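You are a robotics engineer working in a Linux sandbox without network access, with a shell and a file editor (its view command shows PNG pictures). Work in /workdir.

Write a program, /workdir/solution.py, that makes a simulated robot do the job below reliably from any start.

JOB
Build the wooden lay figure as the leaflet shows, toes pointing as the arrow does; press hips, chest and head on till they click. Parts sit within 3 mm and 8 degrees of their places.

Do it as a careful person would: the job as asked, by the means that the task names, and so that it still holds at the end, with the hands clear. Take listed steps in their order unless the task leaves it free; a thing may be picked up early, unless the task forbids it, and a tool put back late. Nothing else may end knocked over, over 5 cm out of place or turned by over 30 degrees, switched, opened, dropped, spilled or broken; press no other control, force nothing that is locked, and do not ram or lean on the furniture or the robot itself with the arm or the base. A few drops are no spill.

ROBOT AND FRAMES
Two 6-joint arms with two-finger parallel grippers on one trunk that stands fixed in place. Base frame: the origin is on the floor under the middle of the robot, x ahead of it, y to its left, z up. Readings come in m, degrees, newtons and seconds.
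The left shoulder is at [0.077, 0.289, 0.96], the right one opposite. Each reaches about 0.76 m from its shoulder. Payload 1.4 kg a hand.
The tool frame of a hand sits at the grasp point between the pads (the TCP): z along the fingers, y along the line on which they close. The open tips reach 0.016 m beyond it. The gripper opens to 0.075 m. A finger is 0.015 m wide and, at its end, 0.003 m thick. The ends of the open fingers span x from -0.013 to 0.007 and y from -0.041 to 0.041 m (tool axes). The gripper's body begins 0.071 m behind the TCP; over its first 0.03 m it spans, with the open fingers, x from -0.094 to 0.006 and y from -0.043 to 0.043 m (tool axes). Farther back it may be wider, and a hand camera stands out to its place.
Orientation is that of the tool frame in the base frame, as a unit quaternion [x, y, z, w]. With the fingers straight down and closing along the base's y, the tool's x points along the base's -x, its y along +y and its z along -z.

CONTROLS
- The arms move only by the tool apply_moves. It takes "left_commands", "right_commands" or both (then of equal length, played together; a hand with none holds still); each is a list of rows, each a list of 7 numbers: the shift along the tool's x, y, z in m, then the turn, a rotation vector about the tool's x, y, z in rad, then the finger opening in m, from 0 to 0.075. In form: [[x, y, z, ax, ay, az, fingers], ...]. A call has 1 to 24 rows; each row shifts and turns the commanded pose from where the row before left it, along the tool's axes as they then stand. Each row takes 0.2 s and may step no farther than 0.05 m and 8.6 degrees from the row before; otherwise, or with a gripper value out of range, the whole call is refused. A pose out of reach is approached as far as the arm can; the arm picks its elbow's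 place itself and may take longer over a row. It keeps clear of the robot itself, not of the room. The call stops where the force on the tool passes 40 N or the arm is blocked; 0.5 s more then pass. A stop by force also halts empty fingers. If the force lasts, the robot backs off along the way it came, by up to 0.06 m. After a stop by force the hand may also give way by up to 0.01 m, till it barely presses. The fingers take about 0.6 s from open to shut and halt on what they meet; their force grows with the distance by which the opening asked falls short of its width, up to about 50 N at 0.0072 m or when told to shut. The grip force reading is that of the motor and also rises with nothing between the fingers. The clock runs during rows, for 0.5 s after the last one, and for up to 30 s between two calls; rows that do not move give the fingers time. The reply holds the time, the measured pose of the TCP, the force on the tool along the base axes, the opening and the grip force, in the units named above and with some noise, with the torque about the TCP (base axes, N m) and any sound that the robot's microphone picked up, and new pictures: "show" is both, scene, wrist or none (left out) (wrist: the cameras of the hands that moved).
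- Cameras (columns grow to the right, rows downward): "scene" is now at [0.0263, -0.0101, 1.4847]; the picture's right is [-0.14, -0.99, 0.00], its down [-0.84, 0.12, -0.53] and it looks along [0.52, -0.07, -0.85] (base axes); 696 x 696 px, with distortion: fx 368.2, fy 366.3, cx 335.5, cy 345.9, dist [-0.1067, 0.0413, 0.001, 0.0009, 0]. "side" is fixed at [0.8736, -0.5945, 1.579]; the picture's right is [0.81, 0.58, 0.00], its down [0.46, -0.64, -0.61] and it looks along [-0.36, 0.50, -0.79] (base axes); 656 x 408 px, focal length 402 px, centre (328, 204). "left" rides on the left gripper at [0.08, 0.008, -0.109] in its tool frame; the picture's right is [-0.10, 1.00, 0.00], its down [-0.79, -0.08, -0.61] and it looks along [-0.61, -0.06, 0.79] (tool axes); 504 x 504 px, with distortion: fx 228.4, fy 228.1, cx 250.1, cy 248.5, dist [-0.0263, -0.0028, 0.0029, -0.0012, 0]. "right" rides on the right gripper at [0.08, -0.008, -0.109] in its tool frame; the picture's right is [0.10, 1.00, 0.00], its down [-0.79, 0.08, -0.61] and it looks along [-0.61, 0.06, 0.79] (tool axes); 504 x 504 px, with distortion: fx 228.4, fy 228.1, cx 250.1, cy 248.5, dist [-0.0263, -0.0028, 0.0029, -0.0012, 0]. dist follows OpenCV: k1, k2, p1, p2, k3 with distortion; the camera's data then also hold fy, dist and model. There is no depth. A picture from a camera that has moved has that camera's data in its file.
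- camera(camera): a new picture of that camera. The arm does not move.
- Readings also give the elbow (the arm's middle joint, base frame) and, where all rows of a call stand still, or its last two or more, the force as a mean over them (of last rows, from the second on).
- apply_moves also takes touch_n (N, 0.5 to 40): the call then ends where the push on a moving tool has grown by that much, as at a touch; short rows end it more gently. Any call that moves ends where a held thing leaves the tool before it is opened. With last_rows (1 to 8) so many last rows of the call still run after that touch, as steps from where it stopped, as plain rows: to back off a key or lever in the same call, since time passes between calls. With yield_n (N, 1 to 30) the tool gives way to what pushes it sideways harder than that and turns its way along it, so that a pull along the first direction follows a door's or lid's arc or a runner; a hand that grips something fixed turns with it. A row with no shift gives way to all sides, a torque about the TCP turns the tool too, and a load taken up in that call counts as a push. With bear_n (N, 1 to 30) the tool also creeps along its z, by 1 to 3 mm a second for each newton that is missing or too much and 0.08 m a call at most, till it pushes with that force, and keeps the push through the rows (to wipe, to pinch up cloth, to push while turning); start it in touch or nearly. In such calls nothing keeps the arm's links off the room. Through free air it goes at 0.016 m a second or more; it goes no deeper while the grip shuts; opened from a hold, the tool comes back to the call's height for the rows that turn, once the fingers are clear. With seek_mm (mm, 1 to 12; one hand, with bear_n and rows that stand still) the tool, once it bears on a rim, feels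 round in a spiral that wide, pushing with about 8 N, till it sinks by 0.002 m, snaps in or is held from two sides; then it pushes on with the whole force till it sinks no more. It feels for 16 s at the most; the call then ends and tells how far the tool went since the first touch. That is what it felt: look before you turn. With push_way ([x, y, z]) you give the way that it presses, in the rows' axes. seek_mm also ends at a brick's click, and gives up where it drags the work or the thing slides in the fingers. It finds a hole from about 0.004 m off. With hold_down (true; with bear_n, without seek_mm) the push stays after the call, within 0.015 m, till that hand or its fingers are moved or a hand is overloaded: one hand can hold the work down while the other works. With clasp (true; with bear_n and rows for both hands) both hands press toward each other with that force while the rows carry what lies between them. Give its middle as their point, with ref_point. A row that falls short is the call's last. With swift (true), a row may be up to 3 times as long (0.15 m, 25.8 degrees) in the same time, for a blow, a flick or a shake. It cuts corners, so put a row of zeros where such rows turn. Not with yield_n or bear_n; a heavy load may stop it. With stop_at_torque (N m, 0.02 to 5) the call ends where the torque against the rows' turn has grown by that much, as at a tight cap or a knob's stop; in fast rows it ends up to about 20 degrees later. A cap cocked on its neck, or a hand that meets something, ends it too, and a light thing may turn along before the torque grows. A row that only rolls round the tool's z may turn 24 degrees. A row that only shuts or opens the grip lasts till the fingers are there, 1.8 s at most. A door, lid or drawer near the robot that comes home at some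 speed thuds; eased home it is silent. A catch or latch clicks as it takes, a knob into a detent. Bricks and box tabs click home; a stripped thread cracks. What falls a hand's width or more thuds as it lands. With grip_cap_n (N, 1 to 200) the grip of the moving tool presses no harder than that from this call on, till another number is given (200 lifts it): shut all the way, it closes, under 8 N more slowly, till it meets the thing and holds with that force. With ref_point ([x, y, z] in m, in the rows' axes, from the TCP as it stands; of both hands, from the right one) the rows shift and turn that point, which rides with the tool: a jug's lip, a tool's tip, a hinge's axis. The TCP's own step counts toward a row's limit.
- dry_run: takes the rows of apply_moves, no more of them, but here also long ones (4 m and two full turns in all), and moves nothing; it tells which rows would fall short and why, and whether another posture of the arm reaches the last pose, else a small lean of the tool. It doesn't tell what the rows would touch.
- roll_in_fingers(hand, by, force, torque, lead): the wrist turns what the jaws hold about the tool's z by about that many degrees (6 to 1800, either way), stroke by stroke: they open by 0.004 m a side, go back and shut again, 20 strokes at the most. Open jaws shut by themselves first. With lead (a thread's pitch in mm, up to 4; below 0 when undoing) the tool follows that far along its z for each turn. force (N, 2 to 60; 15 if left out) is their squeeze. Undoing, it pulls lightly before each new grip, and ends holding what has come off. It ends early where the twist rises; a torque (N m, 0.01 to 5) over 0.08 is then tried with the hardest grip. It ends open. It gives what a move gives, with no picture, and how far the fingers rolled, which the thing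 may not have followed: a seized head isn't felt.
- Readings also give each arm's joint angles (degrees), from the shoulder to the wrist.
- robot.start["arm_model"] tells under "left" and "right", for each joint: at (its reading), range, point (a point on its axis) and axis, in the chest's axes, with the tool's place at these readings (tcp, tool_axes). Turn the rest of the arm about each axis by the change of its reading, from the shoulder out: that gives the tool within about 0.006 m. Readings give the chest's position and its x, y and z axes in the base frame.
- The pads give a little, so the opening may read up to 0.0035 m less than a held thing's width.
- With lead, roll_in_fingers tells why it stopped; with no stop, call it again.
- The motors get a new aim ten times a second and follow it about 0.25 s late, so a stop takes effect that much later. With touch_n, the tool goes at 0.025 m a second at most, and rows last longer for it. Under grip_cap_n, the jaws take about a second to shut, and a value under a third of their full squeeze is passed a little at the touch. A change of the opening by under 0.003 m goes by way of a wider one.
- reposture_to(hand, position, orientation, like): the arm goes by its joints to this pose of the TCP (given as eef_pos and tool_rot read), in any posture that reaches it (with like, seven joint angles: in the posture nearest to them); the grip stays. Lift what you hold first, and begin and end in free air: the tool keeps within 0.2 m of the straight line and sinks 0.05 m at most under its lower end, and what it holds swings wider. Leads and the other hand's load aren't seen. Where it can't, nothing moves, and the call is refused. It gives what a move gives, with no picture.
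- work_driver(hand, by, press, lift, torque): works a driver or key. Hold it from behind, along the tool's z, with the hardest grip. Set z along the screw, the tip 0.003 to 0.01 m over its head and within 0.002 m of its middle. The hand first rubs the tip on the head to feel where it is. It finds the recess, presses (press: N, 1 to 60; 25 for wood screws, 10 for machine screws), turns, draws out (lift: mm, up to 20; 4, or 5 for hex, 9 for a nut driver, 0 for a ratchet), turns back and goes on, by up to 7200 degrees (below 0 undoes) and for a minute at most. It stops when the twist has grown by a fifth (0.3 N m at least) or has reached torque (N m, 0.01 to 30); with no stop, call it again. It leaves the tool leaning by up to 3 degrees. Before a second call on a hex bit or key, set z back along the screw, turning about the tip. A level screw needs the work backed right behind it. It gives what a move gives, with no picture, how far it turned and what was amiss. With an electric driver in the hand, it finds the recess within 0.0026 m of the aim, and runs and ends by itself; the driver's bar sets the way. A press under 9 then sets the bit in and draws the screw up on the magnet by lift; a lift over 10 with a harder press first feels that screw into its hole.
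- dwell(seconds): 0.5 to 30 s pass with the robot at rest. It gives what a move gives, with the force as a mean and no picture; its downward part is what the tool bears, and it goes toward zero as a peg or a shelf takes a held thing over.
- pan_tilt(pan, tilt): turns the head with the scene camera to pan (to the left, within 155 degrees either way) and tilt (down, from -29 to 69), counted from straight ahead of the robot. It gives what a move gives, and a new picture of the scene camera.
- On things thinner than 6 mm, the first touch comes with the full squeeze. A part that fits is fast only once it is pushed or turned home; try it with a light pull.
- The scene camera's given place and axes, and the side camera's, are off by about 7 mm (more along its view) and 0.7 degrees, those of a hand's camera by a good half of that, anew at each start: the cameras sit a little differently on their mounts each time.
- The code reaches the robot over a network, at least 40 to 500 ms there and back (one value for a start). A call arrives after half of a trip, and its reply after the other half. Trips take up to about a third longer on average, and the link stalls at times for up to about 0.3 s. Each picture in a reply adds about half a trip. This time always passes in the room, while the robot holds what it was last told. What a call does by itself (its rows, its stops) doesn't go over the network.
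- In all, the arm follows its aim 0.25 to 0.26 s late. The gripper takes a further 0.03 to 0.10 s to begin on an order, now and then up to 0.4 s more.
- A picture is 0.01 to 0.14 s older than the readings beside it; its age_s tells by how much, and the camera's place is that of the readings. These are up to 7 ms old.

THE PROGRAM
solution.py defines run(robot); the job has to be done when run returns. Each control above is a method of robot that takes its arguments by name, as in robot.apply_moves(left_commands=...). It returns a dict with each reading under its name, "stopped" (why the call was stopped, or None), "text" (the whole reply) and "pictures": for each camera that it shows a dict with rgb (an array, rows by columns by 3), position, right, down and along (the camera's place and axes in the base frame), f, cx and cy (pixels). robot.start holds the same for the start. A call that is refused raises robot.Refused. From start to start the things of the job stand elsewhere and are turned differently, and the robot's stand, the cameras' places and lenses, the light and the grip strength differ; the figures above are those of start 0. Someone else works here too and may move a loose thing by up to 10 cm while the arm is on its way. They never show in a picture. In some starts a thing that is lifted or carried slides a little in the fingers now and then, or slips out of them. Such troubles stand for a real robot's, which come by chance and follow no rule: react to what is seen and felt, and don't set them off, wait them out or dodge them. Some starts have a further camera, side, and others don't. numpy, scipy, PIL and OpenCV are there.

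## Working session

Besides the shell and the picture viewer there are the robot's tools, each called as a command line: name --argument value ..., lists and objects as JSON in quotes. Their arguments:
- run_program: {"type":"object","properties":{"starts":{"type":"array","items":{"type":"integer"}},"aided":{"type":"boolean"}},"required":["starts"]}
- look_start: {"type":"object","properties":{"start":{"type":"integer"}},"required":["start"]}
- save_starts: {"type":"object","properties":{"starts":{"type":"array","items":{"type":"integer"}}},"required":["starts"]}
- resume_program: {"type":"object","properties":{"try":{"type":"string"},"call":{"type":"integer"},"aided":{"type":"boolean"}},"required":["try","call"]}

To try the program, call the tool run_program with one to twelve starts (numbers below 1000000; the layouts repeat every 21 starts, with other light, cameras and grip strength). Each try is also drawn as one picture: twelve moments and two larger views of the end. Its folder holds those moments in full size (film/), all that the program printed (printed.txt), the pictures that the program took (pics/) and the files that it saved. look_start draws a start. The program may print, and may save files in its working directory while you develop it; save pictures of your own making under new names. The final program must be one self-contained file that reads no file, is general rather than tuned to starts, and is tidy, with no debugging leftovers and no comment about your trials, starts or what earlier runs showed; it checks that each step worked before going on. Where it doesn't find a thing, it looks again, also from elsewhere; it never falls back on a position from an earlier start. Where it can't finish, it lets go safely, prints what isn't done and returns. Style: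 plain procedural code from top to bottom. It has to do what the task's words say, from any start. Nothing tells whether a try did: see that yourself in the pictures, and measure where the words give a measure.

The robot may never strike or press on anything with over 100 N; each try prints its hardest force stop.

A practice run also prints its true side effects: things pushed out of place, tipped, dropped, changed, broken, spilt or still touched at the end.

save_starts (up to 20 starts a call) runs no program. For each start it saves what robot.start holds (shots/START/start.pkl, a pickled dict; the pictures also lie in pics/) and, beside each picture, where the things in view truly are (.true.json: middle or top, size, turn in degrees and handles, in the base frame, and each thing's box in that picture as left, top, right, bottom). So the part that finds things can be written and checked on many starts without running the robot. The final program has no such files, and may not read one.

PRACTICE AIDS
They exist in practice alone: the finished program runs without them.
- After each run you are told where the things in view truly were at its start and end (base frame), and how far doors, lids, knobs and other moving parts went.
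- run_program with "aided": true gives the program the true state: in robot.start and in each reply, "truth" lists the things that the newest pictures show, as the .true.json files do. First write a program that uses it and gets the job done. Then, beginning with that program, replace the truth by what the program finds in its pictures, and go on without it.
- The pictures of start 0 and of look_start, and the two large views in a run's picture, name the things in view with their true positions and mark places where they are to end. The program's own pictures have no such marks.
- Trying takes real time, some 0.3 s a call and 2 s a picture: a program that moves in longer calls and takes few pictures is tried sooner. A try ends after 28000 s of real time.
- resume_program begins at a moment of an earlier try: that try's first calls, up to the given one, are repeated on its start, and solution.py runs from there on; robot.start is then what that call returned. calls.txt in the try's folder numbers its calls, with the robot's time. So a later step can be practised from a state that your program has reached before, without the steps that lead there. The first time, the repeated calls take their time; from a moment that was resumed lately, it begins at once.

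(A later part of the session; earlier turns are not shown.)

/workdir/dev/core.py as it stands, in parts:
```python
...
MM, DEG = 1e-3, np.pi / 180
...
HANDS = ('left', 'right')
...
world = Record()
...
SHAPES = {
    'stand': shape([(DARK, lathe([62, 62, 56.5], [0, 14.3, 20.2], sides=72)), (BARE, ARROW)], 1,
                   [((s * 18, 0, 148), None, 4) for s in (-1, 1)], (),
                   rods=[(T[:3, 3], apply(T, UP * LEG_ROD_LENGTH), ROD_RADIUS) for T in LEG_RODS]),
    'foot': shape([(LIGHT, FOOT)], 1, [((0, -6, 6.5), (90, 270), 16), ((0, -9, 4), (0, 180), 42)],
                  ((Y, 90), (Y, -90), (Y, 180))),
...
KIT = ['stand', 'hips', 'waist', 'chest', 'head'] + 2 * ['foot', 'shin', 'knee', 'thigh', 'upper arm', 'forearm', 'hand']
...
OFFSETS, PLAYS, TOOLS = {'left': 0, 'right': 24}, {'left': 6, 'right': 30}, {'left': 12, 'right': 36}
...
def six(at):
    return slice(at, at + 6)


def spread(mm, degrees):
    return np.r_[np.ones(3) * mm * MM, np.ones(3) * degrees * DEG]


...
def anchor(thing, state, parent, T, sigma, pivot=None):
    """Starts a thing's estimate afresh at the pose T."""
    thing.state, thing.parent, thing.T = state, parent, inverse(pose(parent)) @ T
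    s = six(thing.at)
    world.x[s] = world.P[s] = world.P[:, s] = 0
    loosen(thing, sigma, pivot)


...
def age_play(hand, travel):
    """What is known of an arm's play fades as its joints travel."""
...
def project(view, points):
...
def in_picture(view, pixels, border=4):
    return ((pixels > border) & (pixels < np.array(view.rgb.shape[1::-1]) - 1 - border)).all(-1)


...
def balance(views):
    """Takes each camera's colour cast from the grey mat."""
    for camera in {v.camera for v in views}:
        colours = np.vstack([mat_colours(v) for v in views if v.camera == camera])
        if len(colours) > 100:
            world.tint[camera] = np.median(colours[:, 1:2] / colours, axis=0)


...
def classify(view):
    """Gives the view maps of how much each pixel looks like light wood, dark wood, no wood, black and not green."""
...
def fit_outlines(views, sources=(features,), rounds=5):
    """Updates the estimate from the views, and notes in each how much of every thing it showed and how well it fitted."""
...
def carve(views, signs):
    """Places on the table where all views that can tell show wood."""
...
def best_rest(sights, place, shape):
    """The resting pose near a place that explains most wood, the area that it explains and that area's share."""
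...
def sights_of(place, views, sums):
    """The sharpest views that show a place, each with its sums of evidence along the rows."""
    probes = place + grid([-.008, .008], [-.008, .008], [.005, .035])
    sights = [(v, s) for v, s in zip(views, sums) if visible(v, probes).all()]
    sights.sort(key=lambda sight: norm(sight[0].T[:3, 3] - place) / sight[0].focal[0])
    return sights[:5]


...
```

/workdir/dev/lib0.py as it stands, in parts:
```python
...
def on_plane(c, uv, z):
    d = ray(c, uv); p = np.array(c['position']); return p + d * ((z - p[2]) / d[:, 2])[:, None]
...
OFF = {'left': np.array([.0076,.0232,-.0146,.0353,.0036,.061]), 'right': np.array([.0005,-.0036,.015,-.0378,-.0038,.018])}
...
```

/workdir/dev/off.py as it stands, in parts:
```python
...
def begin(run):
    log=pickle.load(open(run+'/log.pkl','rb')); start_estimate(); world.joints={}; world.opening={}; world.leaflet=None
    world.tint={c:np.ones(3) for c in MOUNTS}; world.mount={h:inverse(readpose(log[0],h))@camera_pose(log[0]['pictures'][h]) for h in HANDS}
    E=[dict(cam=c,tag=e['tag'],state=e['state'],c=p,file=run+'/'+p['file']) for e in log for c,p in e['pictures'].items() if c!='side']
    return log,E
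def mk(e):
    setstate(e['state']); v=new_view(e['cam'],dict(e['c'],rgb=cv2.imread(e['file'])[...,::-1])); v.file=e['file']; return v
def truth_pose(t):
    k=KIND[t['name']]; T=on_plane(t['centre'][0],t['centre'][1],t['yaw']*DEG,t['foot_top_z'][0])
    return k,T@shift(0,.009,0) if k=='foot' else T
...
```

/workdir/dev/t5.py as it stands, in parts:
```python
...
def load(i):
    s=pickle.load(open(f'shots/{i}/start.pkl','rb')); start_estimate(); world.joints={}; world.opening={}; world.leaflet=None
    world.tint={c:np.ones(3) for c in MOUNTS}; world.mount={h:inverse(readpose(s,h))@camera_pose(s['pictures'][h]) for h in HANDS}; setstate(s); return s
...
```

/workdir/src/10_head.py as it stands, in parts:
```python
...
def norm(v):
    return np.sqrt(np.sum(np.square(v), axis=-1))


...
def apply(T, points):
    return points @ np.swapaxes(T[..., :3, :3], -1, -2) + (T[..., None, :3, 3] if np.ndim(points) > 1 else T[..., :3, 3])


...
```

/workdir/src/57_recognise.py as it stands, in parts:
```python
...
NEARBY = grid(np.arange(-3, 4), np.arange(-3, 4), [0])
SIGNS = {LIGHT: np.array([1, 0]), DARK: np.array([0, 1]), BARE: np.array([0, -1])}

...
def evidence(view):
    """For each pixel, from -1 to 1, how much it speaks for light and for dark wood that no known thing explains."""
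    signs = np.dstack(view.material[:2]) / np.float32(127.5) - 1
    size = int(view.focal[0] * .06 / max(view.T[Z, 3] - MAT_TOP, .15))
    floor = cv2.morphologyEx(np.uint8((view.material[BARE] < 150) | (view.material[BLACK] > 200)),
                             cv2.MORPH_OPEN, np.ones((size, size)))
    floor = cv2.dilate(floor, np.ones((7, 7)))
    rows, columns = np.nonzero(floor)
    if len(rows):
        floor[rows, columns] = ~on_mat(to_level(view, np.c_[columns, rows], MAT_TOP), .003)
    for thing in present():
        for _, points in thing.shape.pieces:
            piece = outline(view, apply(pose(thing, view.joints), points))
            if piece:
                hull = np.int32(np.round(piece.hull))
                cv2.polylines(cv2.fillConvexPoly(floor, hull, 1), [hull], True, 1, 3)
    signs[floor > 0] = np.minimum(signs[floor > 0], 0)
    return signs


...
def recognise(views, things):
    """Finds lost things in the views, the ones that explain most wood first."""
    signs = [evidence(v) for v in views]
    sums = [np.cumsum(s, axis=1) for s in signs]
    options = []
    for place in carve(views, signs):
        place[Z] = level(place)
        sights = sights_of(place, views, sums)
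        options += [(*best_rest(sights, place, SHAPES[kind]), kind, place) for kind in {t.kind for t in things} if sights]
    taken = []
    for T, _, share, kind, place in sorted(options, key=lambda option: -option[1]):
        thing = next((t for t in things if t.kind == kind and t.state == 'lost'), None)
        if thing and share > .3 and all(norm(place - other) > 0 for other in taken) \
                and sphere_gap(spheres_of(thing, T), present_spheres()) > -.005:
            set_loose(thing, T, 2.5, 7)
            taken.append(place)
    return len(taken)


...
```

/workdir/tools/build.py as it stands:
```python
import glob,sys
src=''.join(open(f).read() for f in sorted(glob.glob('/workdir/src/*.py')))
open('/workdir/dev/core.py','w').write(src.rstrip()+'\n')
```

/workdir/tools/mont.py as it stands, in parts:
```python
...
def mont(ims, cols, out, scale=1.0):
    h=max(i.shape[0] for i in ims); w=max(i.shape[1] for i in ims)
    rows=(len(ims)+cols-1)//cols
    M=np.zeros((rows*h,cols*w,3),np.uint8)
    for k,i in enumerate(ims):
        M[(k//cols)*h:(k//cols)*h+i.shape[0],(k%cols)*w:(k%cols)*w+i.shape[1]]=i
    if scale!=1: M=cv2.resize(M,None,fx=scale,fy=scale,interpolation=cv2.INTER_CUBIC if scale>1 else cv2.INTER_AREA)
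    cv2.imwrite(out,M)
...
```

```bash
cd /workdir && cat solution.py dev/lib0.py tools/mont.py; ls runs/006_start0 runs/006_start0/pics | head -80; cat runs/006_start0/printed.txt | cut -c1-220 | head -60
```

```text
import sys; sys.path.insert(0,'/workdir/dev')
from lib0 import *
import os
np.set_printoptions(precision=4, suppress=True, linewidth=200)
PARK={h:(np.array([.25,-.45*SIDE[h],.98]),tool_frame(-35*SIDE[h],0)) for h in SIDE}
class Wrap:
    def __init__(s,robot):
        s.robot=robot; s.start=robot.start; s.C={h:[np.array(robot.start[h+'_eef_pos']),Rot.from_quat(robot.start[h+'_tool_rot']).as_matrix()] for h in SIDE}; s.rec=[]
    def camera(s,**k): return s.robot.camera(**k)
    def apply_moves(s,**k):
        r=s.robot.apply_moves(**k)
        for h in SIDE:
            for row in k.get(h+'_commands',[]):
                p,R=s.C[h]; s.C[h]=[p+R@row[:3],R@Rot.from_rotvec(row[3:6]).as_matrix()]
        s.rec.append(dict(k=k,C={h:list(c) for h,c in s.C.items()},r={a:b for a,b in r.items() if a not in('pictures','truth')},tag=S.get('tag')))
        pickle.dump(s.rec,open('rec.pkl','wb')); return r
def cmd(h,poses,still=1):
    w=S['robot']; return send(h,rows_of([tuple(w.C[h])]+poses,S['open'][h])+[[0]*6+[S['open'][h]]]*still)
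def run(robot):
    w=Wrap(robot); init(w); note(robot.start,'start'); rng=np.random.default_rng(0)
    print(os.popen('ps aux --sort=-rss | head -8; nproc').read())
    for h in SIDE: jmove(h,*PARK[h])
    h='right'
    for name,p,R in (('A',np.array([.43,-.02,1.0]),tool_frame(35,40)),):
        jmove(h,np.array([.36,-.3,1.0]),tool_frame(0,30)); jmove(h,p,R); p,R=w.C[h]; q0=ik(h,p,R)
        for j in range(6):
            S['tag']=f'joint{j}'
            st=np.radians([.12,.12,.12,.35,.35,.5][j])
            for k in [1,2,3,4,5,6,5,4,3,2,1,0,-1,-2,-3]:
                q=q0.copy(); q[j]+=k*st; cmd(h,[fk(h,q)])
            q0=q
        S['tag']='dither'
        for k in range(8):
            q=q0+np.radians(rng.normal(size=6))*.6; A=np.radians([.5,.5,.5,1.2,1.2,1.5])
            cmd(h,[fk(h,q+A*a) for a in (1,1,-.8,-.8,.6,.6,-.45,-.45,.3,.3,-.15,-.15,0)])
        S['tag']='plain'
        for k in range(8): cmd(h,[fk(h,q0+np.radians(rng.normal(size=6))*1.5)])
        S['tag']='wait'
        for k in range(2): cmd(h,[],4)
    S['tag']='views'
    jmove('left',np.array([.36,.3,1.0]),tool_frame(0,30))
    D=np.array([.40,-.08,1.05]); Ro=tool_frame(-70,60); tj('left',D+[-.075,.23,.03]-Ro@CAM_AT['left'],Ro)
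    for R,op in ((tool_frame(15,60),.03),(tool_frame(15,30),.075),(tool_frame(60,80),.075),(tool_frame(15,60,-85),.04),(tool_frame(15,60,85),.04)):
        tj(h,D,R,op); grip(h,op); shot('left','gr'); shot('right','gr')
    jmove('left',np.array([.36,.3,1.0]),tool_frame(0,30)); jmove('left',*PARK['left'])
    S['tag']='stand'
    t=[t for t in S['log'][0]['truth'] if 'stand' in t['name']][0]; c=np.array(t['centre'][:2]+[.888]); e=rot(UP,t['yaw'])[:,0]; c=c+.018*e*(-1 if e[0]>0 else 1)
    R=tool_frame(45,45); p=c-.006*R[:,2]
    tj(h,p+[0,0,.06],R,.03); tl(h,p,R,step=.02); shot(h,'st'); r=grip(h,0.); r=grip(h,0.); print(r['text']); shot(h,'st')
    tl(h,p+[0,0,.02],R,step=.01); shot(h,'st'); print(S['r']['text'])
    R2=tool_frame(5,45); p2=c+[-.01,-.075,0]-.006*R2[:,2]
    tl(h,p2+[0,0,.02],R2,step=.015,turn=4); shot(h,'st'); tl(h,p2,R2,step=.005); shot(h,'st'); r=grip(h,.03); tl(h,p2+[0,0,.06],R2); shot(h,'st')
    jmove(h,np.array([.36,-.3,1.0]),tool_frame(0,30))
    p0,R0=pose(h)
    for P,R in (([.2,-.1,.76],tool_frame(0,0)),([.24,-.1,.76],tool_frame(0,0)),([.28,-.1,.76],tool_frame(0,0)),([.28,-.1,.76],tool_frame(0,20)),([.32,-.1,.76],tool_frame(30,25)),([.388,-.069,.76],tool_frame(50,25)),([.25,-.3,.76],tool_frame(0,0)),([.3,-.3,.76],tool_frame(0,0)),([.25,-.5,.76],tool_frame(-40,0))):
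        print(P,ik(h,np.array(P),R) is not None,robot.dry_run(right_commands=rows_of([(p0,R0),(np.array(P)+[0,0,.2],R),(np.array(P),R)],.03))['text'])
    jmove(h,*PARK[h]); note(robot.pan_tilt(pan=-5,tilt=55),'end')
import numpy as np, cv2, pickle, time
from scipy.spatial.transform import Rotation as Rot
UP = np.array([0., 0., 1.])
SIDE = {'left': -1, 'right': 1}
L1, L2, BEND, L3 = .264, .2521, np.radians(13.77), .074
TOOL = np.array([.0439, 0, .1663])
LO = np.radians([-148, -88, 2, -88, -88, -118]); HI = np.radians([148, 118, 175, 88, 88, 118])
CAM_AT = {'left': np.array([.08, .008, -.109]), 'right': np.array([.08, -.008, -.109])}
def unit(v):
    v = np.asarray(v, float); return v / np.linalg.norm(v, axis=-1, keepdims=True)
def rot(axis, deg):
    return Rot.from_rotvec(unit(axis) * np.radians(deg)).as_matrix()
def base(h): return np.array([.06, -.3 * SIDE[h], .96])
def fk(h, q):
    R1 = Rot.from_euler('z', q[0]).as_matrix(); phi = q[1] + q[2] + q[3]
    r = .02 + L1*np.sin(q[1]) + L2*np.sin(q[1]+q[2]-BEND) + L3*np.sin(phi)
    z = L1*np.cos(q[1]) + L2*np.cos(q[1]+q[2]-BEND) + L3*np.cos(phi)
    R = R1 @ Rot.from_euler('YXZ', [phi, q[4], q[5]]).as_matrix()
    return base(h) + R1 @ [r, 0, z] + R @ TOOL, R
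def ik(h, p, R):
    W = p - R @ TOOL - base(h)
    a1 = np.arctan2(W[1], W[0]); M = Rot.from_euler('z', -a1).as_matrix() @ R
    a5 = -np.arcsin(np.clip(M[1, 2], -1, 1)); phi = np.arctan2(M[0, 2], M[2, 2]); a6 = np.arctan2(M[1, 0], M[1, 1])
    if phi < -np.pi/2: phi += 2*np.pi
    r = np.hypot(W[0], W[1]) - .02 - L3*np.sin(phi); z = W[2] - L3*np.cos(phi)
    c = (r*r + z*z - L1*L1 - L2*L2) / (2*L1*L2)
    if abs(c) > 1: return None
    e = np.arccos(c); q2 = np.arctan2(r, z) - np.arctan2(L2*np.sin(e), L1 + L2*np.cos(e))
    q = np.array([a1, q2, e + BEND, phi - q2 - e - BEND, a5, a6])
    return q if np.all(q > LO) and np.all(q < HI) else None
def tool_frame(az, tilt, roll=0):
    return rot(UP, az) @ rot([0, 1, 0], 180 - tilt) @ rot(UP, roll)
S = {'log': [], 'npic': 0}
def init(robot):
    S['robot'] = robot; S['r'] = robot.start; S['open'] = {h: robot.start[h+'_opening'] for h in SIDE}
    S['open'] = {h: min(.075, v) for h, v in S['open'].items()}
def note(r, tag):
    if 'time' in r: S['r'] = r
    e = {k: v for k, v in r.items() if k not in ('pictures', 'text')}; e['tag'] = tag; e['pictures'] = {}
    e['state'] = {k: v for k, v in S['r'].items() if k not in ('pictures', 'text', 'truth', 'arm_model')}
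    for c, p in (r.get('pictures') or {}).items():
        n = f"p{S['npic']:03d}_{c}_{tag}.png"; S['npic'] += 1
        cv2.imwrite(n, p['rgb'][..., ::-1]); e['pictures'][c] = dict({k: v for k, v in p.items() if k != 'rgb'}, file=n)
    S['log'].append(e); pickle.dump(S['log'], open('log.pkl', 'wb'))
    return r
def pose(h):
    r = S['r']; return np.array(r[h+'_eef_pos']), Rot.from_quat(r[h+'_tool_rot']).as_matrix()
def joints(h):
    a = np.array(S['r'][h+'_joint angles']); s = SIDE[h]
    return np.radians([s*a[0], a[1], a[3], a[4], s*(a[5]-90), s*a[6]])
def rows_of(poses, op):
    out = []
    for (p0, R0), (p1, R1) in zip(poses, poses[1:]):
        out.append([*map(float, R0.T @ (p1 - p0)), *map(float, Rot.from_matrix(R0.T @ R1).as_rotvec()), float(op)])
    return out
def send(h, rows, tag='mv', **kw):
    for i in range(0, len(rows), 24):
        r = note(S['robot'].apply_moves(**{h+'_commands': rows[i:i+24]}, **kw), tag)
        if r['stopped']: print('stopped', tag, r['stopped']); break
    return r
def jmove(h, p, R, op=None, step=.045, turn=8.):
    if op is not None: S['open'][h] = op
    q0 = joints(h); q1 = ik(h, np.asarray(p), R)
    if q1 is None: print('no ik', h, p); return None
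    for n in range(1, 200):
        P = [pose(h)] + [fk(h, q0 + (q1-q0)*k/n) for k in range(1, n+1)]
        rows = np.array(rows_of(P, S['open'][h]))
        if np.linalg.norm(rows[:, :3], axis=1).max() < step and np.linalg.norm(rows[:, 3:6], axis=1).max() < np.radians(turn): break
    return send(h, rows.tolist())
def lmove(h, p, R=None, op=None, step=.04, turn=7., still=0, **kw):
    if op is not None: S['open'][h] = op
    p0, R0 = pose(h); R = R0 if R is None else R
    w = Rot.from_matrix(R0.T @ R).as_rotvec()
    n = int(max(1, np.ceil(np.linalg.norm(p - p0)/step), np.ceil(np.degrees(np.linalg.norm(w))/turn)))
    P = [(p0 + (p-p0)*k/n, R0 @ Rot.from_rotvec(w*k/n).as_matrix()) for k in range(n+1)]
    return send(h, rows_of(P, S['open'][h]) + [[0]*6 + [S['open'][h]]]*still, **kw)
def grip(h, op, **kw):
    S['open'][h] = op
    return send(h, [[0]*6 + [op]], tag='grip', **kw)
def shot(c, tag='pic'):
    return note(S['robot'].camera(camera=c), tag)['pictures'][c]
def KD(c):
    return np.array([[c['f'], 0, c['cx']], [0, c.get('fy', c['f']), c['cy']], [0, 0, 1.]]), np.array(c.get('dist', [0]*5), float)
def cam_R(c): return np.array([c['right'], c['down'], c['along']], float).T
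def project(c, P):
    K, D = KD(c); X = (np.atleast_2d(P) - c['position']) @ cam_R(c)
    return cv2.projectPoints(X.astype(float), np.zeros(3), np.zeros(3), K, D)[0][:, 0]
def ray(c, uv):
    K, D = KD(c); n = cv2.undistortPoints(np.array(uv, float).reshape(-1, 1, 2), K, D)[:, 0]
    return unit(np.c_[n, np.ones(len(n))] @ cam_R(c).T)
def on_plane(c, uv, z):
    d = ray(c, uv); p = np.array(c['position']); return p + d * ((z - p[2]) / d[:, 2])[:, None]
# dev-only: calibration of start 0
OFF = {'left': np.array([.0076,.0232,-.0146,.0353,.0036,.061]), 'right': np.array([.0005,-.0036,.015,-.0378,-.0038,.018])}
def to_read(h, p, R):
    q = ik(h, np.asarray(p), R)
    if q is None: print('no ik', h, p); return None
    return fk(h, q - OFF[h])
def true_pose(h):
    q = ik(h, *pose(h)); return fk(h, q + OFF[h])
def tj(h, p, R, op=None):
    t = to_read(h, p, R)
    return t and jmove(h, *t, op)
def tl(h, p, R, op=None, tol=.0012, n=3, **kw):
    t = to_read(h, p, R)
    if not t: return None
    for k in range(n):
        r = lmove(h, *t, op, **kw)
        if r['stopped'] or np.linalg.norm(pose(h)[0] - t[0]) < tol: break
    return r
import sys, cv2, numpy as np
def mont(ims, cols, out, scale=1.0):
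    h=max(i.shape[0] for i in ims); w=max(i.shape[1] for i in ims)
    rows=(len(ims)+cols-1)//cols
    M=np.zeros((rows*h,cols*w,3),np.uint8)
    for k,i in enumerate(ims):
        M[(k//cols)*h:(k//cols)*h+i.shape[0],(k%cols)*w:(k%cols)*w+i.shape[1]]=i
    if scale!=1: M=cv2.resize(M,None,fx=scale,fy=scale,interpolation=cv2.INTER_CUBIC if scale>1 else cv2.INTER_AREA)
    cv2.imwrite(out,M)
def crop(f, cx, cy, r, size=380, flip=True, gamma=1.0):
    im=cv2.imread(f) if isinstance(f,str) else f
    if flip: im=im[::-1,::-1]
    im=cv2.copyMakeBorder(im,r,r,r,r,0); cx=int(cx); cy=int(cy)
    c=im[cy:cy+2*r,cx:cx+2*r]
    if gamma!=1: c=(255*(c/255.)**gamma).astype(np.uint8)
    return cv2.resize(c,(size,size),interpolation=cv2.INTER_CUBIC)
runs/006_start0:
calls.txt
film
film.png
log.pkl
p000_scene_start.png
p001_right_start.png
p002_left_start.png
p003_side_start.png
p004_left_gr.png
p005_right_gr.png
p006_left_gr.png
p007_right_gr.png
p008_left_gr.png
p009_right_gr.png
p010_left_gr.png
p011_right_gr.png
p012_left_gr.png
p013_right_gr.png
p014_right_st.png
p015_right_st.png
p016_right_st.png
p017_right_st.png
p018_right_st.png
p019_right_st.png
p020_scene_end.png
pics
printed.txt
rec.pkl
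solution.py

runs/006_start0/pics:
000_left.json
000_left.png
000_right.json
000_right.png
000_scene.json
000_scene.png
000_side.json
000_side.png
142_left.json
142_left.png
143_right.json
143_right.png
147_left.json
147_left.png
148_right.json
148_right.png
151_left.json
151_left.png
152_right.json
152_right.png
156_left.json
156_left.png
157_right.json
157_right.png
160_left.json
160_left.png
161_right.json
161_right.png
169_right.json
169_right.png
173_right.json
173_right.png
177_right.json
177_right.png
181_right.json
181_right.png
186_right.json
186_right.png
191_right.json
191_right.png
204_scene.json
204_scene.png
USER       PID %CPU %MEM    VSZ   RSS TTY      STAT START   TIME COMMAND
root         1  0.3  0.3  67172 14276 ?        S<Ll 17:25   0:10 /process_api --firecracker-init --addr 0.0.0.0:2024 --max-ws-buffer-size 32768 --block-local-connections --log-vsock-port 5002 --control-vsock-port 5001 --
agent      444  0.0  0.1   5880  4852 ?        Ss   17:25   0:00 bash /dev/fd/3
agent     1984  0.0  0.1   7112  4208 ?        R    18:10   0:00 ps aux --sort=-rss
1

time: 178.5
left_eef_pos: [0.2478, 0.4517, 0.982]
left_tool_rot: [-0.305, 0.952, 0.003, -0.001]
left_contact_force: [-0.7, 0.2, -0.5]
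left_mean force: [-0.87, -0.26, -0.82]
left_ft_torque: [0.0, -0.02, 0.04]
left_opening: 0.0749
left_finger_force: 0.0
left_joint angles: [-38.2, 2.8, 0.0, 101.3, 75.9, 90.4, -2.6]
left_elbow: [0.0918, 0.3196, 1.224]
right_eef_pos: [0.5351, 0.057, 0.8887]
right_tool_rot: [-0.36, 0.858, 0.137, 0.341]
right_contact_force: [-0.2, -1.4, 1.1]
right_mean force: [-1.05, -0.97, -0.09]
right_ft_torque: [0.22, 0.03, -0.03]
right_opening: 0.0033
right_finger_force: 49.9
right_joint angles: [35.8, 47.6, 0.0, 66.2, 23.5, 84.0, -7.3]
right_elbow: [0.2336, -0.1785, 1.1385]
right joints allow a turn about the tool's z of: [120.0, -110.0]
chest position: [0.0001, 0.0002, 0.9599]
chest axes: [[1.0, 0.0, 0.0], [0.0, 1.0, 0.0], [0.0, 0.0, 1.0]]
head pan, tilt: [-7.9, 58.2]
time: 182.0
left_eef_pos: [0.2478, 0.4518, 0.982]
left_tool_rot: [-0.305, 0.952, 0.004, 0.0]
left_contact_force: [0.9, -1.0, 0.1]
left_ft_torque: [0.0, -0.01, 0.03]
left_opening: 0.0749
left_finger_force: 0.1
left_joint angles: [-38.2, 2.8, 0.0, 101.2, 75.9, 90.4, -2.6]
left_elbow: [0.0918, 0.3196, 1.224]
right_eef_pos: [0.526, 0.0531, 0.8949]
right_tool_rot: [-0.365, 0.865, 0.133, 0.317]
right_contact_force: [-6.1, -3.4, -7.2]
right_ft_torque: [0.09, 0.01, -0.03]
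right_opening: 0.0033
right_finger_force: 50.2
right_joint angles: [35.9, 47.4, 0.0, 63.6, 29.3, 83.7, -7.5]
right_elbow: [0.2347, -0.173, 1.1385]
right joints allow a turn about the tool's z of: [120.0, -110.0]
chest position: [0.0002, 0.0002, 0.9599]
chest axes: [[1.0, 0.0, -0.0001], [0.0, 1.0, 0.0], [0.0001, 0.0, 1.0]]
head pan, tilt: [-7.9, 58.2]
[0.2, -0.1, 0.76] True every row is in reach
[0.24, -0.1, 0.76] True every row is in reach
[0.28, -0.1, 0.76] True every row is in reach
[0.28, -0.1, 0.76] True right hand would fall short: row 2 (row 2: the arm would meet the robot's body; short by 0.032 m and 0.0 degrees; no clear posture reaches the last pose from here; it does with the tool turned by 
[0.32, -0.1, 0.76] True every row is in reach
[0.388, -0.069, 0.76] True every row is in reach
```

View /workdir/start0/pics/000_scene.png

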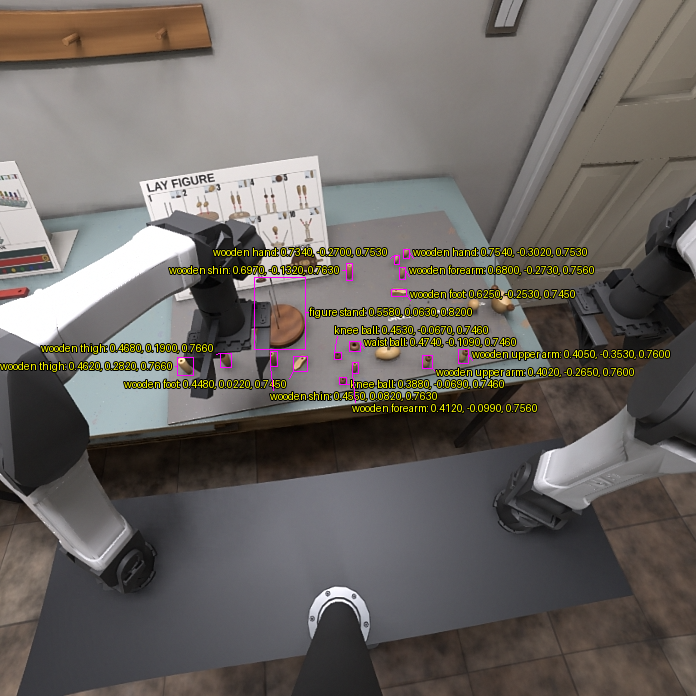

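View /workdir/start0/pics/000_side.png

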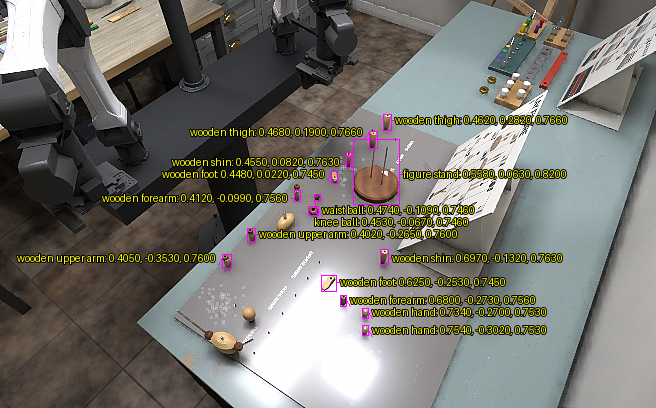

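```bash
cd /workdir && ls runs/003_start0 runs/005_start0 | head -120 | tr '\n' ' '; ls view
```

```text
runs/003_start0: calls.txt film film.png log.pkl p000_scene_start.png p001_right_start.png p002_left_start.png p003_side_start.png p004_left_leaf.png p005_left_leaf.png p006_left_leaf.png p007_left_leaf.png p008_left_leaf.png p009_left_leaf.png p010_left_stand.png p011_left_stand.png p012_left_thigh.png p013_left_shin.png p014_right_wide.png p015_right_hips.png p016_right_hips.png p017_right_balls.png p018_right_uarm.png p019_right_head.png p020_right_chest.png p021_right_foot.png p022_right_hands.png p023_scene_pic.png p024_side_pic.png pics printed.txt solution.py  runs/005_start0: calls.txt film film.png log.pkl p000_scene_start.png p001_right_start.png p002_left_start.png p003_side_start.png p004_right_upper_pre.png p005_right_upper_at.png p006_right_upper_shut.png p007_left_upper_show.png p008_left_upper_show.png p009_left_upper_show.png p010_right_upper_held.png p011_right_knee_pre.png p012_right_knee_at.png p013_right_knee_shut.png p014_left_knee_show.png p015_left_knee_show.png p016_left_knee_show.png p017_right_knee_held.png p018_right_fore_pre.png p019_right_fore_at.png p020_right_fore_shut.png p021_left_fore_show.png p022_left_fore_show.png p023_left_fore_show.png p024_right_fore_held.png p025_right_hips_pre.png p026_right_hips_at.png p027_right_hips_shut.png p028_left_hips_show.png p029_left_hips_show.png p030_left_hips_show.png p031_right_hips_held.png p032_right_waist_pre.png p033_right_waist_at.png p034_right_waist_shut.png p035_left_waist_show.png p036_left_waist_show.png p037_left_waist_show.png p038_right_waist_held.png p039_right_head_pre.png p040_right_head_at.png p041_right_head_shut.png p042_left_head_show.png p043_left_head_show.png p044_left_head_show.png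 p045_right_head_held.png p046_right_chest_pre.png p047_right_chest_at.png p048_right_chest_shut.png p049_left_chest_show.png p050_left_chest_show.png p051_left_chest_show.png p052_right_chest_held.png p053_right_hand_pre.png p054_right_hand_at.png p055_right_hand_shut.png p056_left_hand_show.png p057_left_hand_show.png p058_left_hand_show.png p059_right_hand_held.png p060_left_thigh_pre.png p061_left_thigh_at.png p062_left_thigh_shut.png p063_right_thigh_show.png p064_right_thigh_show.png p065_right_thigh_show.png p066_left_thigh_held.png p067_left_shin_pre.png p068_left_shin_at.png p069_left_shin_shut.png p070_right_shin_show.png p071_right_shin_show.png p072_right_shin_show.png p073_left_shin_held.png p074_left_foot_pre.png p075_left_foot_at.png p076_left_foot_shut.png p077_right_foot_show.png p078_right_foot_show.png p079_right_foot_show.png p080_left_foot_held.png a.png
b.png
c.png
leaf.png
m0.png
m1.png
m2.png
```

View /workdir/runs/006_start0/p020_scene_end.png

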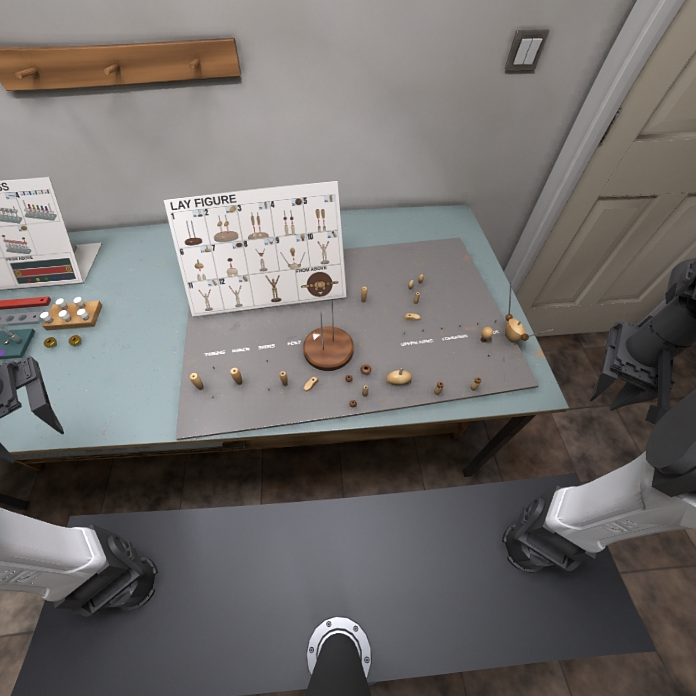

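```bash
cd /workdir && cat > dev/t10.py <<'EOF'
from off import *
import lib0,os
def sweep(views,sources,rounds):
    for v in views:
        for h in HANDS: age_play(h,np.ones(6))
        fit_outlines([v],sources,rounds)
log,E=begin('runs/004_start0')
e=[e for e in E if e['tag']=='scene'][0]; C=[e for e in E if e['tag']=='cal']
sc=mk(e); anchor(world.mat,'fixed',None,pickle.load(open('dev/cal0b.pkl','rb'))[0],spread([1,1,0],[0,0,.1]))
TT=[truth_pose(t) for t in log[0]['truth']]+[('hips',on_plane(.4422,-.1827,89.6*DEG)),('head',on_plane(.5386,-.4206,0)),('chest',on_plane(.541,-.4947,15.5*DEG))]
for k,T in TT:
    t=[t for t in world.things if t.kind==k and t.state=='lost'][0]; anchor(t,'loose',None,T,spread([.4,.4,.1],[.1,.1,.5]))
for h in HANDS: s=six(OFFSETS[h]); world.x[s]=lib0.OFF[h]; world.P[s,s]=np.eye(6)*(.4*DEG)**2
A=[sc]+[mk(c) for c in C]; balance(A); [classify(v) for v in A]; sweep(A[1:]+A[:1],(fingertips,features),5)
V=[sc]+[A[1+i] for i in (3,6,10,12,1,16,19,22,29,31)]
for t in world.things: t.state='lost'
ev0=core.evidence
def test(name,fn):
    t0=time.time(); signs=[fn(v) for v in V]; sums=[np.cumsum(s,axis=1) for s in signs]; good=0; out=[]
    for place in carve(V,signs):
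        k,T=min(TT,key=lambda a:norm(apply(a[1],SHAPES[a[0]].middle)[:2]-place[:2]))
        si=sights_of(place,V,sums); o=sorted([(a,sh,kk,G) for kk in set(KIT) for G,a,sh in [best_rest(si,place,SHAPES[kk])]],key=lambda o:-o[0])[:3]
        good+=o[0][2]==k
        out.append((len(si),k,np.round((place-apply(T,SHAPES[k].middle))[:2]*1e3).tolist(),[(q[2],int(q[0]*1e6),round(float(q[1]),2),int(np.degrees(np.arccos(min(1,q[3][2,2]))))) for q in o]))
    print(name,good,len(out),time.time()-t0)
    for o in out: print('  ',*o)
K=cv2.getStructuringElement(cv2.MORPH_CROSS,(3,3))
test('dil',lambda v:cv2.dilate(ev0(v),K))
test('dil3',lambda v:cv2.dilate(ev0(v),np.ones((3,3))))
EOF
python tools/build.py && python dev/t10.py
```

```text
dil 19 20 3.827939033508301
   5 upper arm [1.0, -0.0] [('upper arm', 314, 0.69, 0), ('forearm', 243, 0.73, 0), ('hand', 231, 0.76, 0)]
   5 knee [0.0, 1.0] [('knee', 230, 0.92, 90), ('waist', 119, 0.28, 45), ('hand', -93, -0.28, 0)]
   5 upper arm [0.0, 0.0] [('upper arm', 350, 0.75, 0), ('forearm', 255, 0.78, 0), ('hand', 248, 0.83, 0)]
   5 forearm [1.0, -1.0] [('forearm', 309, 0.75, 0), ('hand', 281, 0.82, 0), ('upper arm', 145, 0.25, 0)]
   5 hips [2.0, 0.0] [('hips', 1578, 0.97, 0), ('thigh', 1025, 0.98, 90), ('head', 878, 0.82, 90)]
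   5 foot [0.0, 1.0] [('foot', 626, 0.87, 0), ('shin', 479, 0.6, 90), ('upper arm', 461, 0.67, 90)]
   5 chest [-56.0, -68.0] [('knee', -25, -0.11, 90), ('waist', -78, -0.21, 45), ('hand', -136, -0.4, 90)]
   5 knee [0.0, 0.0] [('knee', 222, 0.92, 90), ('waist', 124, 0.31, 45), ('hand', -90, -0.27, 0)]
   5 waist [1.0, -0.0] [('waist', 504, 0.98, 0), ('knee', 259, 1.0, 90), ('hand', 24, 0.06, 90)]
   5 shin [0.0, 0.0] [('shin', 531, 0.87, 0), ('thigh', 477, 0.55, 0), ('forearm', 327, 0.91, 0)]
   5 thigh [1.0, 0.0] [('thigh', 680, 0.88, 0), ('shin', 529, 0.99, 0), ('head', 431, 0.51, 0)]
   5 thigh [8.0, 10.0] [('thigh', 801, 0.81, 0), ('shin', 673, 0.97, 0), ('head', 569, 0.59, 0)]
   1 chest [12.0, -10.0] [('chest', 2479, 0.82, 0), ('hips', 1727, 0.98, 90), ('thigh', 1096, 0.98, 90)]
   5 head [9.0, -3.0] [('head', 757, 0.79, 0), ('thigh', 690, 0.71, 0), ('shin', 586, 0.85, 0)]
   5 stand [3.0, -1.0] [('stand', 10878, 0.94, 0), ('waist', 519, 1.0, 45), ('chest', 518, 0.16, 90)]
   5 foot [1.0, 1.0] [('foot', 571, 0.9, 0), ('shin', 424, 0.6, 90), ('forearm', 403, 0.93, 90)]
   5 forearm [1.0, -1.0] [('forearm', 366, 0.84, 0), ('hand', 329, 0.85, 0), ('upper arm', 258, 0.43, 0)]
   5 shin [4.0, -3.0] [('shin', 719, 0.87, 0), ('thigh', 549, 0.47, 0), ('upper arm', 469, 0.66, 0)]
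   5 hand [2.0, -1.0] [('hand', 298, 0.77, 0), ('thigh', 297, 0.32, 90), ('forearm', 242, 0.54, 0)]
   5 hand [2.0, -1.0] [('hand', 352, 0.87, 0), ('thigh', 296, 0.32, 90), ('forearm', 264, 0.58, 0)]
dil3 17 20 4.538644313812256
   5 upper arm [1.0, -0.0] [('upper arm', 343, 0.75, 0), ('forearm', 256, 0.78, 0), ('shin', 245, 0.45, 0)]
   5 knee [0.0, 1.0] [('knee', 243, 0.97, 90), ('waist', 171, 0.39, 45), ('upper arm', -70, -0.1, 90)]
   5 upper arm [0.0, 1.0] [('upper arm', 383, 0.82, 0), ('forearm', 272, 0.84, 0), ('hand', 262, 0.87, 0)]
   5 forearm [0.0, -1.0] [('forearm', 356, 0.87, 0), ('hand', 309, 0.88, 0), ('upper arm', 224, 0.38, 0)]
   5 hips [2.0, 0.0] [('hips', 1603, 0.98, 0), ('thigh', 1030, 0.99, 90), ('head', 884, 0.82, 90)]
   5 foot [0.0, 0.0] [('foot', 661, 0.91, 0), ('shin', 526, 0.67, 90), ('upper arm', 494, 0.71, 90)]
   5 chest [-56.0, -68.0] [('knee', -12, -0.05, 90), ('waist', -59, -0.15, 45), ('hand', -120, -0.36, 90)]
   5 knee [1.0, 0.0] [('knee', 235, 0.97, 90), ('waist', 180, 0.44, 45), ('hand', -71, -0.22, 0)]
   5 waist [1.0, -0.0] [('waist', 510, 0.99, 0), ('knee', 260, 1.0, 90), ('hand', 47, 0.1, 90)]
   5 shin [0.0, 0.0] [('shin', 557, 0.92, 0), ('thigh', 543, 0.62, 0), ('forearm', 342, 0.95, 0)]
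   5 thigh [1.0, 0.0] [('thigh', 719, 0.93, 0), ('shin', 536, 1.0, 0), ('head', 479, 0.57, 0)]
   5 thigh [8.0, 10.0] [('thigh', 879, 0.89, 0), ('shin', 685, 0.99, 0), ('head', 640, 0.66, 0)]
   1 chest [12.0, -10.0] [('chest', 2656, 0.87, 0), ('hips', 1745, 0.99, 90), ('thigh', 1111, 0.99, 90)]
   5 head [9.0, -3.0] [('head', 796, 0.83, 0), ('thigh', 736, 0.76, 0), ('shin', 604, 0.88, 0)]
   5 stand [3.0, -1.0] [('stand', 11087, 0.96, 0), ('chest', 546, 0.16, 90), ('waist', 516, 1.0, 45)]
   5 foot [1.0, 1.0] [('foot', 601, 0.95, 0), ('shin', 477, 0.67, 90), ('thigh', 421, 0.43, 90)]
   5 forearm [2.0, -2.0] [('forearm', 400, 0.92, 0), ('hand', 350, 0.92, 0), ('upper arm', 325, 0.54, 0)]
   5 shin [4.0, -3.0] [('shin', 769, 0.93, 0), ('thigh', 688, 0.59, 0), ('upper arm', 512, 0.73, 0)]
   5 hand [2.0, -1.0] [('thigh', 369, 0.4, 90), ('hand', 335, 0.86, 0), ('forearm', 292, 0.65, 0)]
   5 hand [2.0, -1.0] [('thigh', 381, 0.41, 90), ('hand', 380, 0.94, 0), ('forearm', 310, 0.68, 0)]
```

```bash
cd /workdir && python - <<'EOF'
import re
p='src/57_recognise.py'; s=open(p).read()
s=s.replace("signs = np.dstack(view.material[:2]) / np.float32(127.5) - 1","signs = cv2.dilate(np.dstack(view.material[:2]), CROSS) / np.float32(127.5) - 1")
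s=s.replace("SIGNS = {","CROSS = cv2.getStructuringElement(cv2.MORPH_CROSS, (3, 3))\nSIGNS = {")
s=s.replace("key=lambda option: -option[1]):","key=lambda option: -option[1] * max(option[2], 0) ** .5):")
open(p,'w').write(s)
EOF
python tools/build.py && python dev/t8.py && cat > dev/t11.py <<'EOF'
from off import *
M,VV=pickle.load(open('dev/cal0b.pkl','rb'))
log,E=begin('runs/004_start0'); e=[e for e in E if e['tag']=='scene'][0]; C=[e for e in E if e['tag']=='cal']
A=[mk(e)]+[mk(c) for c in C]
for v,(T,f) in zip(A,VV): v.T=T
ims=[]
for peg in [(-.095,.34),(-.175,.21),(-.067,-.19),(-.067,-.29),(-.167,-.332)]:
    p=apply(M,np.array([*peg,0])); c=sorted([v for v in A[1:] if in_picture(v,project(v,p[None])[0],35).all()],key=lambda v:norm(v.T[:3,3]-p))[:5]
    for v in c:
        uv=project(v,p+np.array([[0,0,0],[0,0,.01],[0,0,.02]]))[0]; x0,y0=(uv[0]-30).astype(int); k=4
        im=cv2.resize(v.rgb[y0:y0+60,x0:x0+60,::-1],None,fx=k,fy=k,interpolation=cv2.INTER_CUBIC)
        for u in uv: cv2.circle(im,tuple(int(a) for a in (u-[x0,y0]+.5)*k+[20,0]),2,(0,255,0),-1)
        ims.append(im[::-1,::-1])
mont(ims,5,'view/b.png')
EOF
python dev/t11.py
```

```text
[np.float64(0.9), np.float64(1.0), np.float64(1.0), np.float64(0.0), np.float64(1.0), np.float64(1.0), np.float64(0.82), np.float64(1.0), np.float64(0.79), np.float64(1.0), np.float64(1.0)]
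stand:[1.  9.4 0. ] t0 yaw6; hips:[ 0.45 -0.17] tilt 0; waist:[2.5 9.6 0. ] t0; chest:[ 0.55 -0.48] tilt 0; head:[ 0.55 -0.41] tilt 0; foot:[1.4 9.5 0. ] t0 yaw2; shin:[ 2.1 14.2  0. ] t0; knee:[2.1 7.7 0. ] t0; thigh:[-1.8  9.6  0. ] t0; upper arm:[5.2 8.2 0. ] t0; forearm:[ 4.8 10.9  0. ] t0; hand:[ 3.4 12.9  0. ] t0 yaw-28; foot:[ 3.2 10.9  0. ] t0 yaw4; shin:[0.8 8.3 0. ] t0; knee:[1.3 8.2 0. ] t0; thigh:[-3.6 10.   0. ] t0; upper arm:[7.3 8.7 0. ] t0; forearm:[1.6 6.8 0. ] t0; hand:[ 2.4 12.5  0. ] t0 yaw-21
6.184934616088867
left [ 1.19  1.26 -0.44  1.75 -0.09  3.34] [-1.34  0.62 -2.84]
right [ 1.42 -0.17  0.5  -2.43  0.21  0.99] [ 0.34  0.09 -2.61]
stand:[ 1.3 11.4  0. ] t0 yaw6; hips:[ 0.45 -0.17] tilt 0; waist:[ 2.9 10.1  0. ] t0; chest:[ 0.55 -0.48] tilt 0; head:[ 0.55 -0.41] tilt 0; foot:[ 2.1 10.2  0. ] t0 yaw2; shin:[ 2.6 15.2  0. ] t0; knee:[2.7 9.4 0. ] t0; thigh:[-2.8 10.   0. ] t0; upper arm:[6.7 8.8 0. ] t0; forearm:[ 5.1 12.1  0. ] t0; hand:[ 5.3 14.2  0. ] t0 yaw-28; foot:[ 4.3 11.5  0. ] t0 yaw4; shin:[0.8 8.9 0. ] t0; knee:[2.2 9.9 0. ] t0; thigh:[-1.2  9.6  0. ] t0; upper arm:[8.4 8.9 0. ] t0; forearm:[2.3 7.3 0. ] t0; hand:[ 4.3 13.9  0. ] t0 yaw-36
11.760345458984375
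left [ 1.27  1.24 -0.38  1.72 -0.08  3.37] [-1.41  0.55 -2.92]
right [ 1.41 -0.11  0.76 -2.78  0.2   0.91] [-0.21  0.47 -3.9 ]
stand:[ 1.2 11.9 -0.2] t0 yaw2; hips:[ 0.45 -0.17] tilt 0; waist:[ 4.4 10.1  0.2] t0; chest:[ 0.55 -0.48] tilt 0; head:[ 0.55 -0.41] tilt 0; foot:[ 1.8 10.4  0.2] t0 yaw2; shin:[ 4.5 15.3 -0.3] t0; knee:[ 3.7  8.4 -0.2] t0; thigh:[-3.7  9.5 -0.1] t0; upper arm:[7.3 9.7 0.2] t0; forearm:[ 7.2 14.4 -0.1] t0; hand:[ 8.1 16.  -0. ] t0 yaw-23; foot:[ 7.  13.6  0. ] t0 yaw1; shin:[0.3 9.6 0.1] t0; knee:[ 3.4 10.2 -0.1] t0; thigh:[-1.4 10.  -0. ] t0; upper arm:[9.3 9.6 0.1] t0; forearm:[ 4.4  8.5 -0. ] t0; hand:[ 6.8 16.   0.1] t0 yaw-33
[0.99, 0.98, 1.0, 1.0, 0.99, 1.0, 0.97, 0.98, 0.99, 1.0, 0.96, 0.98, 0.99, 1.0, 0.99, 1.0, 0.98, 1.0, 0.96] 13.607722043991089
[np.float64(0.9), np.float64(0.95), np.float64(0.56), np.float64(0.0), np.float64(0.91), np.float64(0.81), np.float64(0.83), np.float64(0.92), np.float64(0.91), np.float64(0.95), np.float64(0.98)]
stand:[-3.2  6.6  0. ] t0 yaw1; hips:[ 0.47 -0.36] tilt 90; waist:[-0.4  8.1  0. ] t0; chest:[ 0.73 -0.21] tilt 0; head:[ 0.42 -0.16] tilt 0; foot:[-2.8  5.7  0. ] t0 yaw9; shin:[-4.4  8.8  0. ] t0; knee:[ 2.8 10.3  8.3] t90; thigh:[-3.3  7.9  0. ] t0; upper arm:[0.8 7.  0. ] t0; forearm:[-2.3  9.5  0. ] t0; hand:[-0.7  6.9  0. ] t0 yaw0; foot:[-5.1  8.9  8.3] t90 yaw7; shin:[-3.8 14.9 -9. ] t0; knee:[-12.4  12.9   8.3] t90; thigh:[-5.   6.9  0. ] t0; upper arm:[-0.2  7.9  0. ] t0; forearm:[-0.2  7.1  0. ] t0; hand:[-1.3  6.9  0. ] t0 yaw0
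6.9184887409210205
left [1.88 0.73 0.04 2.13 1.24 0.68] [-0.14  0.47 -1.93]
right [-0.3  -0.22  0.77 -0.93 -3.24  1.99] [-0.12 -0.34 -1.86]
stand:[-2.5  6.5  0. ] t0 yaw1; hips:[ 0.47 -0.38] tilt 0; waist:[-1.3  8.   0. ] t0; chest:[ 0.73 -0.21] tilt 0; head:[ 0.42 -0.16] tilt 0; foot:[-1.7  7.1  0. ] t0 yaw9; shin:[-4.2  8.6  0. ] t0; knee:[-11.4  11.    8.3] t90; thigh:[-4.4  8.6  0. ] t0; upper arm:[2.8 7.6 0. ] t0; forearm:[-1.8  9.7  0. ] t0; hand:[-1.   6.9  0. ] t0 yaw0; foot:[-17.6  18.7  13. ] t180 yaw-8; shin:[-7.5  7.2  0. ] t0; knee:[0.8 5.8 8.3] t90; thigh:[-4.4  7.2  0. ] t0; upper arm:[0.1 8.4 0. ] t0; forearm:[0.6 8.7 0. ] t0; hand:[-0.5  7.1  0. ] t0 yaw0
13.10028600692749
left [ 1.88  0.77 -0.    2.18  1.23  0.7 ] [-0.12  0.37 -2.11]
right [-0.31 -0.26  1.04 -1.18 -3.26  1.96] [-0.26 -0.14 -2.52]
stand:[-2.9  8.1  0.1] t0 yaw1; hips:[ 0.47 -0.38] tilt 0; waist:[-1.   7.9  0.3] t0; chest:[ 0.73 -0.21] tilt 0; head:[ 0.42 -0.16] tilt 0; foot:[-3.1  6.3  0.1] t0 yaw1; shin:[-5.8  8.7 -0.1] t0; knee:[-10.8   9.4   7.7] t92; thigh:[-4.2  9.4 -0. ] t0; upper arm:[ 2.3 10.1  0.2] t0; forearm:[-1.3  8.6 -0.1] t0; hand:[ 0.7  7.8 -0. ] t0 yaw-0; foot:[-18.1  19.3  11.9] t171 yaw-4; shin:[-7.3  6.9  0. ] t0; knee:[0.3 6.3 7.4] t91; thigh:[-4.7  7.5  0. ] t0; upper arm:[ 0.7  9.5 -0. ] t0; forearm:[2.  8.6 0. ] t0; hand:[ 0.9  8.3 -0. ] t0 yaw1
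[0.97, 0.97, 1.0, 1.0, 1.0, 0.99, 0.99, 1.0, 1.0, 0.98, 0.99, 1.0, 0.78, 0.94, 1.0, 1.0, 1.0, 1.0, 1.0] 14.610907793045044
[np.float64(0.96), np.float64(1.0), np.float64(0.67), np.float64(0.0), np.float64(0.87), np.float64(1.0), np.float64(0.95), np.float64(1.0), np.float64(0.98), np.float64(0.94), np.float64(0.85)]
stand:[-11.5  27.3   0. ] t0 yaw-95; hips:[0.53 0.09] tilt 0; waist:[-9.4  0.4  0. ] t0; chest:[ 0.71 -0.28] tilt 0; head:[ 0.59 -0.12] tilt 0; foot:[-13.    3.2   0. ] t0 yaw-3; shin:[-11.8   2.7   0. ] t0; knee:[-13.5   4.2   0. ] t0; thigh:[-12.2   4.4   0. ] t0; upper arm:[-7.7  3.9  0. ] t0; forearm:[-9.1  4.2  0. ] t0; hand:[-8.3  3.4  0. ] t0 yaw-80; foot:[-26.2  -8.8   0. ] t0 yaw-171; shin:[-11.4   3.8   0. ] t0; knee:[-19.9  -3.8   8.3] t90; thigh:[-13.7   3.1   0. ] t0; upper arm:[-13.    1.2   0. ] t0; forearm:[-7.3  2.6  0. ] t0; hand:[-9.6  2.6  0. ] t0 yaw11
5.72609281539917
left [ 0.34  1.26 -0.4   4.2  -0.85 -1.65] [-0.04  0.49 -2.11]
right [ 0.21  0.03  0.8   1.27 -0.65 -1.21] [-0.32  0.33 -1.07]
stand:[-11.8  28.4   0. ] t0 yaw-95; hips:[0.53 0.09] tilt 0; waist:[-10.6   1.6   0. ] t0; chest:[ 0.71 -0.27] tilt 0; head:[ 0.59 -0.12] tilt 0; foot:[-12.    3.1   0. ] t0 yaw-3; shin:[-12.5   1.3   0. ] t0; knee:[-15.   4.   0.] t0; thigh:[-13.7   3.2   0. ] t0; upper arm:[-8.2  5.2  0. ] t0; forearm:[-9.7  5.9  0. ] t0; hand:[-9.2  5.4  0. ] t0 yaw-80; foot:[-26.5  -8.4   0. ] t0 yaw-171; shin:[-12.9   3.3   0. ] t0; knee:[-11.6   8.7   8.3] t90; thigh:[-14.4   3.    0. ] t0; upper arm:[-12.8   1.    0. ] t0; forearm:[-7.7  3.6  0. ] t0; hand:[-9.9  3.4  0. ] t0 yaw11
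12.500764846801758
left [ 0.31  1.23 -0.36  4.21 -0.86 -1.68] [ 0.04  0.41 -2.2 ]
right [ 0.22 -0.03  1.1   1.02 -0.64 -1.21] [-0.52  0.47 -1.9 ]
stand:[-10.2  25.9  -0.3] t0 yaw-105; hips:[0.53 0.09] tilt 0; waist:[-7.9  3.7  0.2] t0; chest:[ 0.71 -0.27] tilt 0; head:[ 0.59 -0.12] tilt 0; foot:[-12.3   1.9   0.3] t0 yaw2; shin:[-12.7   2.8  -0.1] t0; knee:[-13.1   4.5  -0.1] t0; thigh:[-14.2   4.1  -0.1] t0; upper arm:[-7.2  5.4  0.1] t0; forearm:[-7.6  5.8  0. ] t0; hand:[-7.3  5.6  0.1] t0 yaw-87; foot:[-28.4  -7.9   0.1] t0 yaw-178; shin:[-14.    2.8  -0. ] t0; knee:[-12.5   8.6   7.5] t90; thigh:[-14.4   2.9  -0.1] t0; upper arm:[-12.8   1.2   0.1] t0; forearm:[-6.5  3.5 -0.1] t0; hand:[-10.    3.7   0.1] t0 yaw3
[0.05, 0.97, 0.97, 1.0, 1.0, 0.98, 1.0, 1.0, 0.97, 1.0, 0.98, 0.93, 0.83, 0.99, 0.94, 0.98, 1.0, 0.9, 0.93] 14.596153259277344
```

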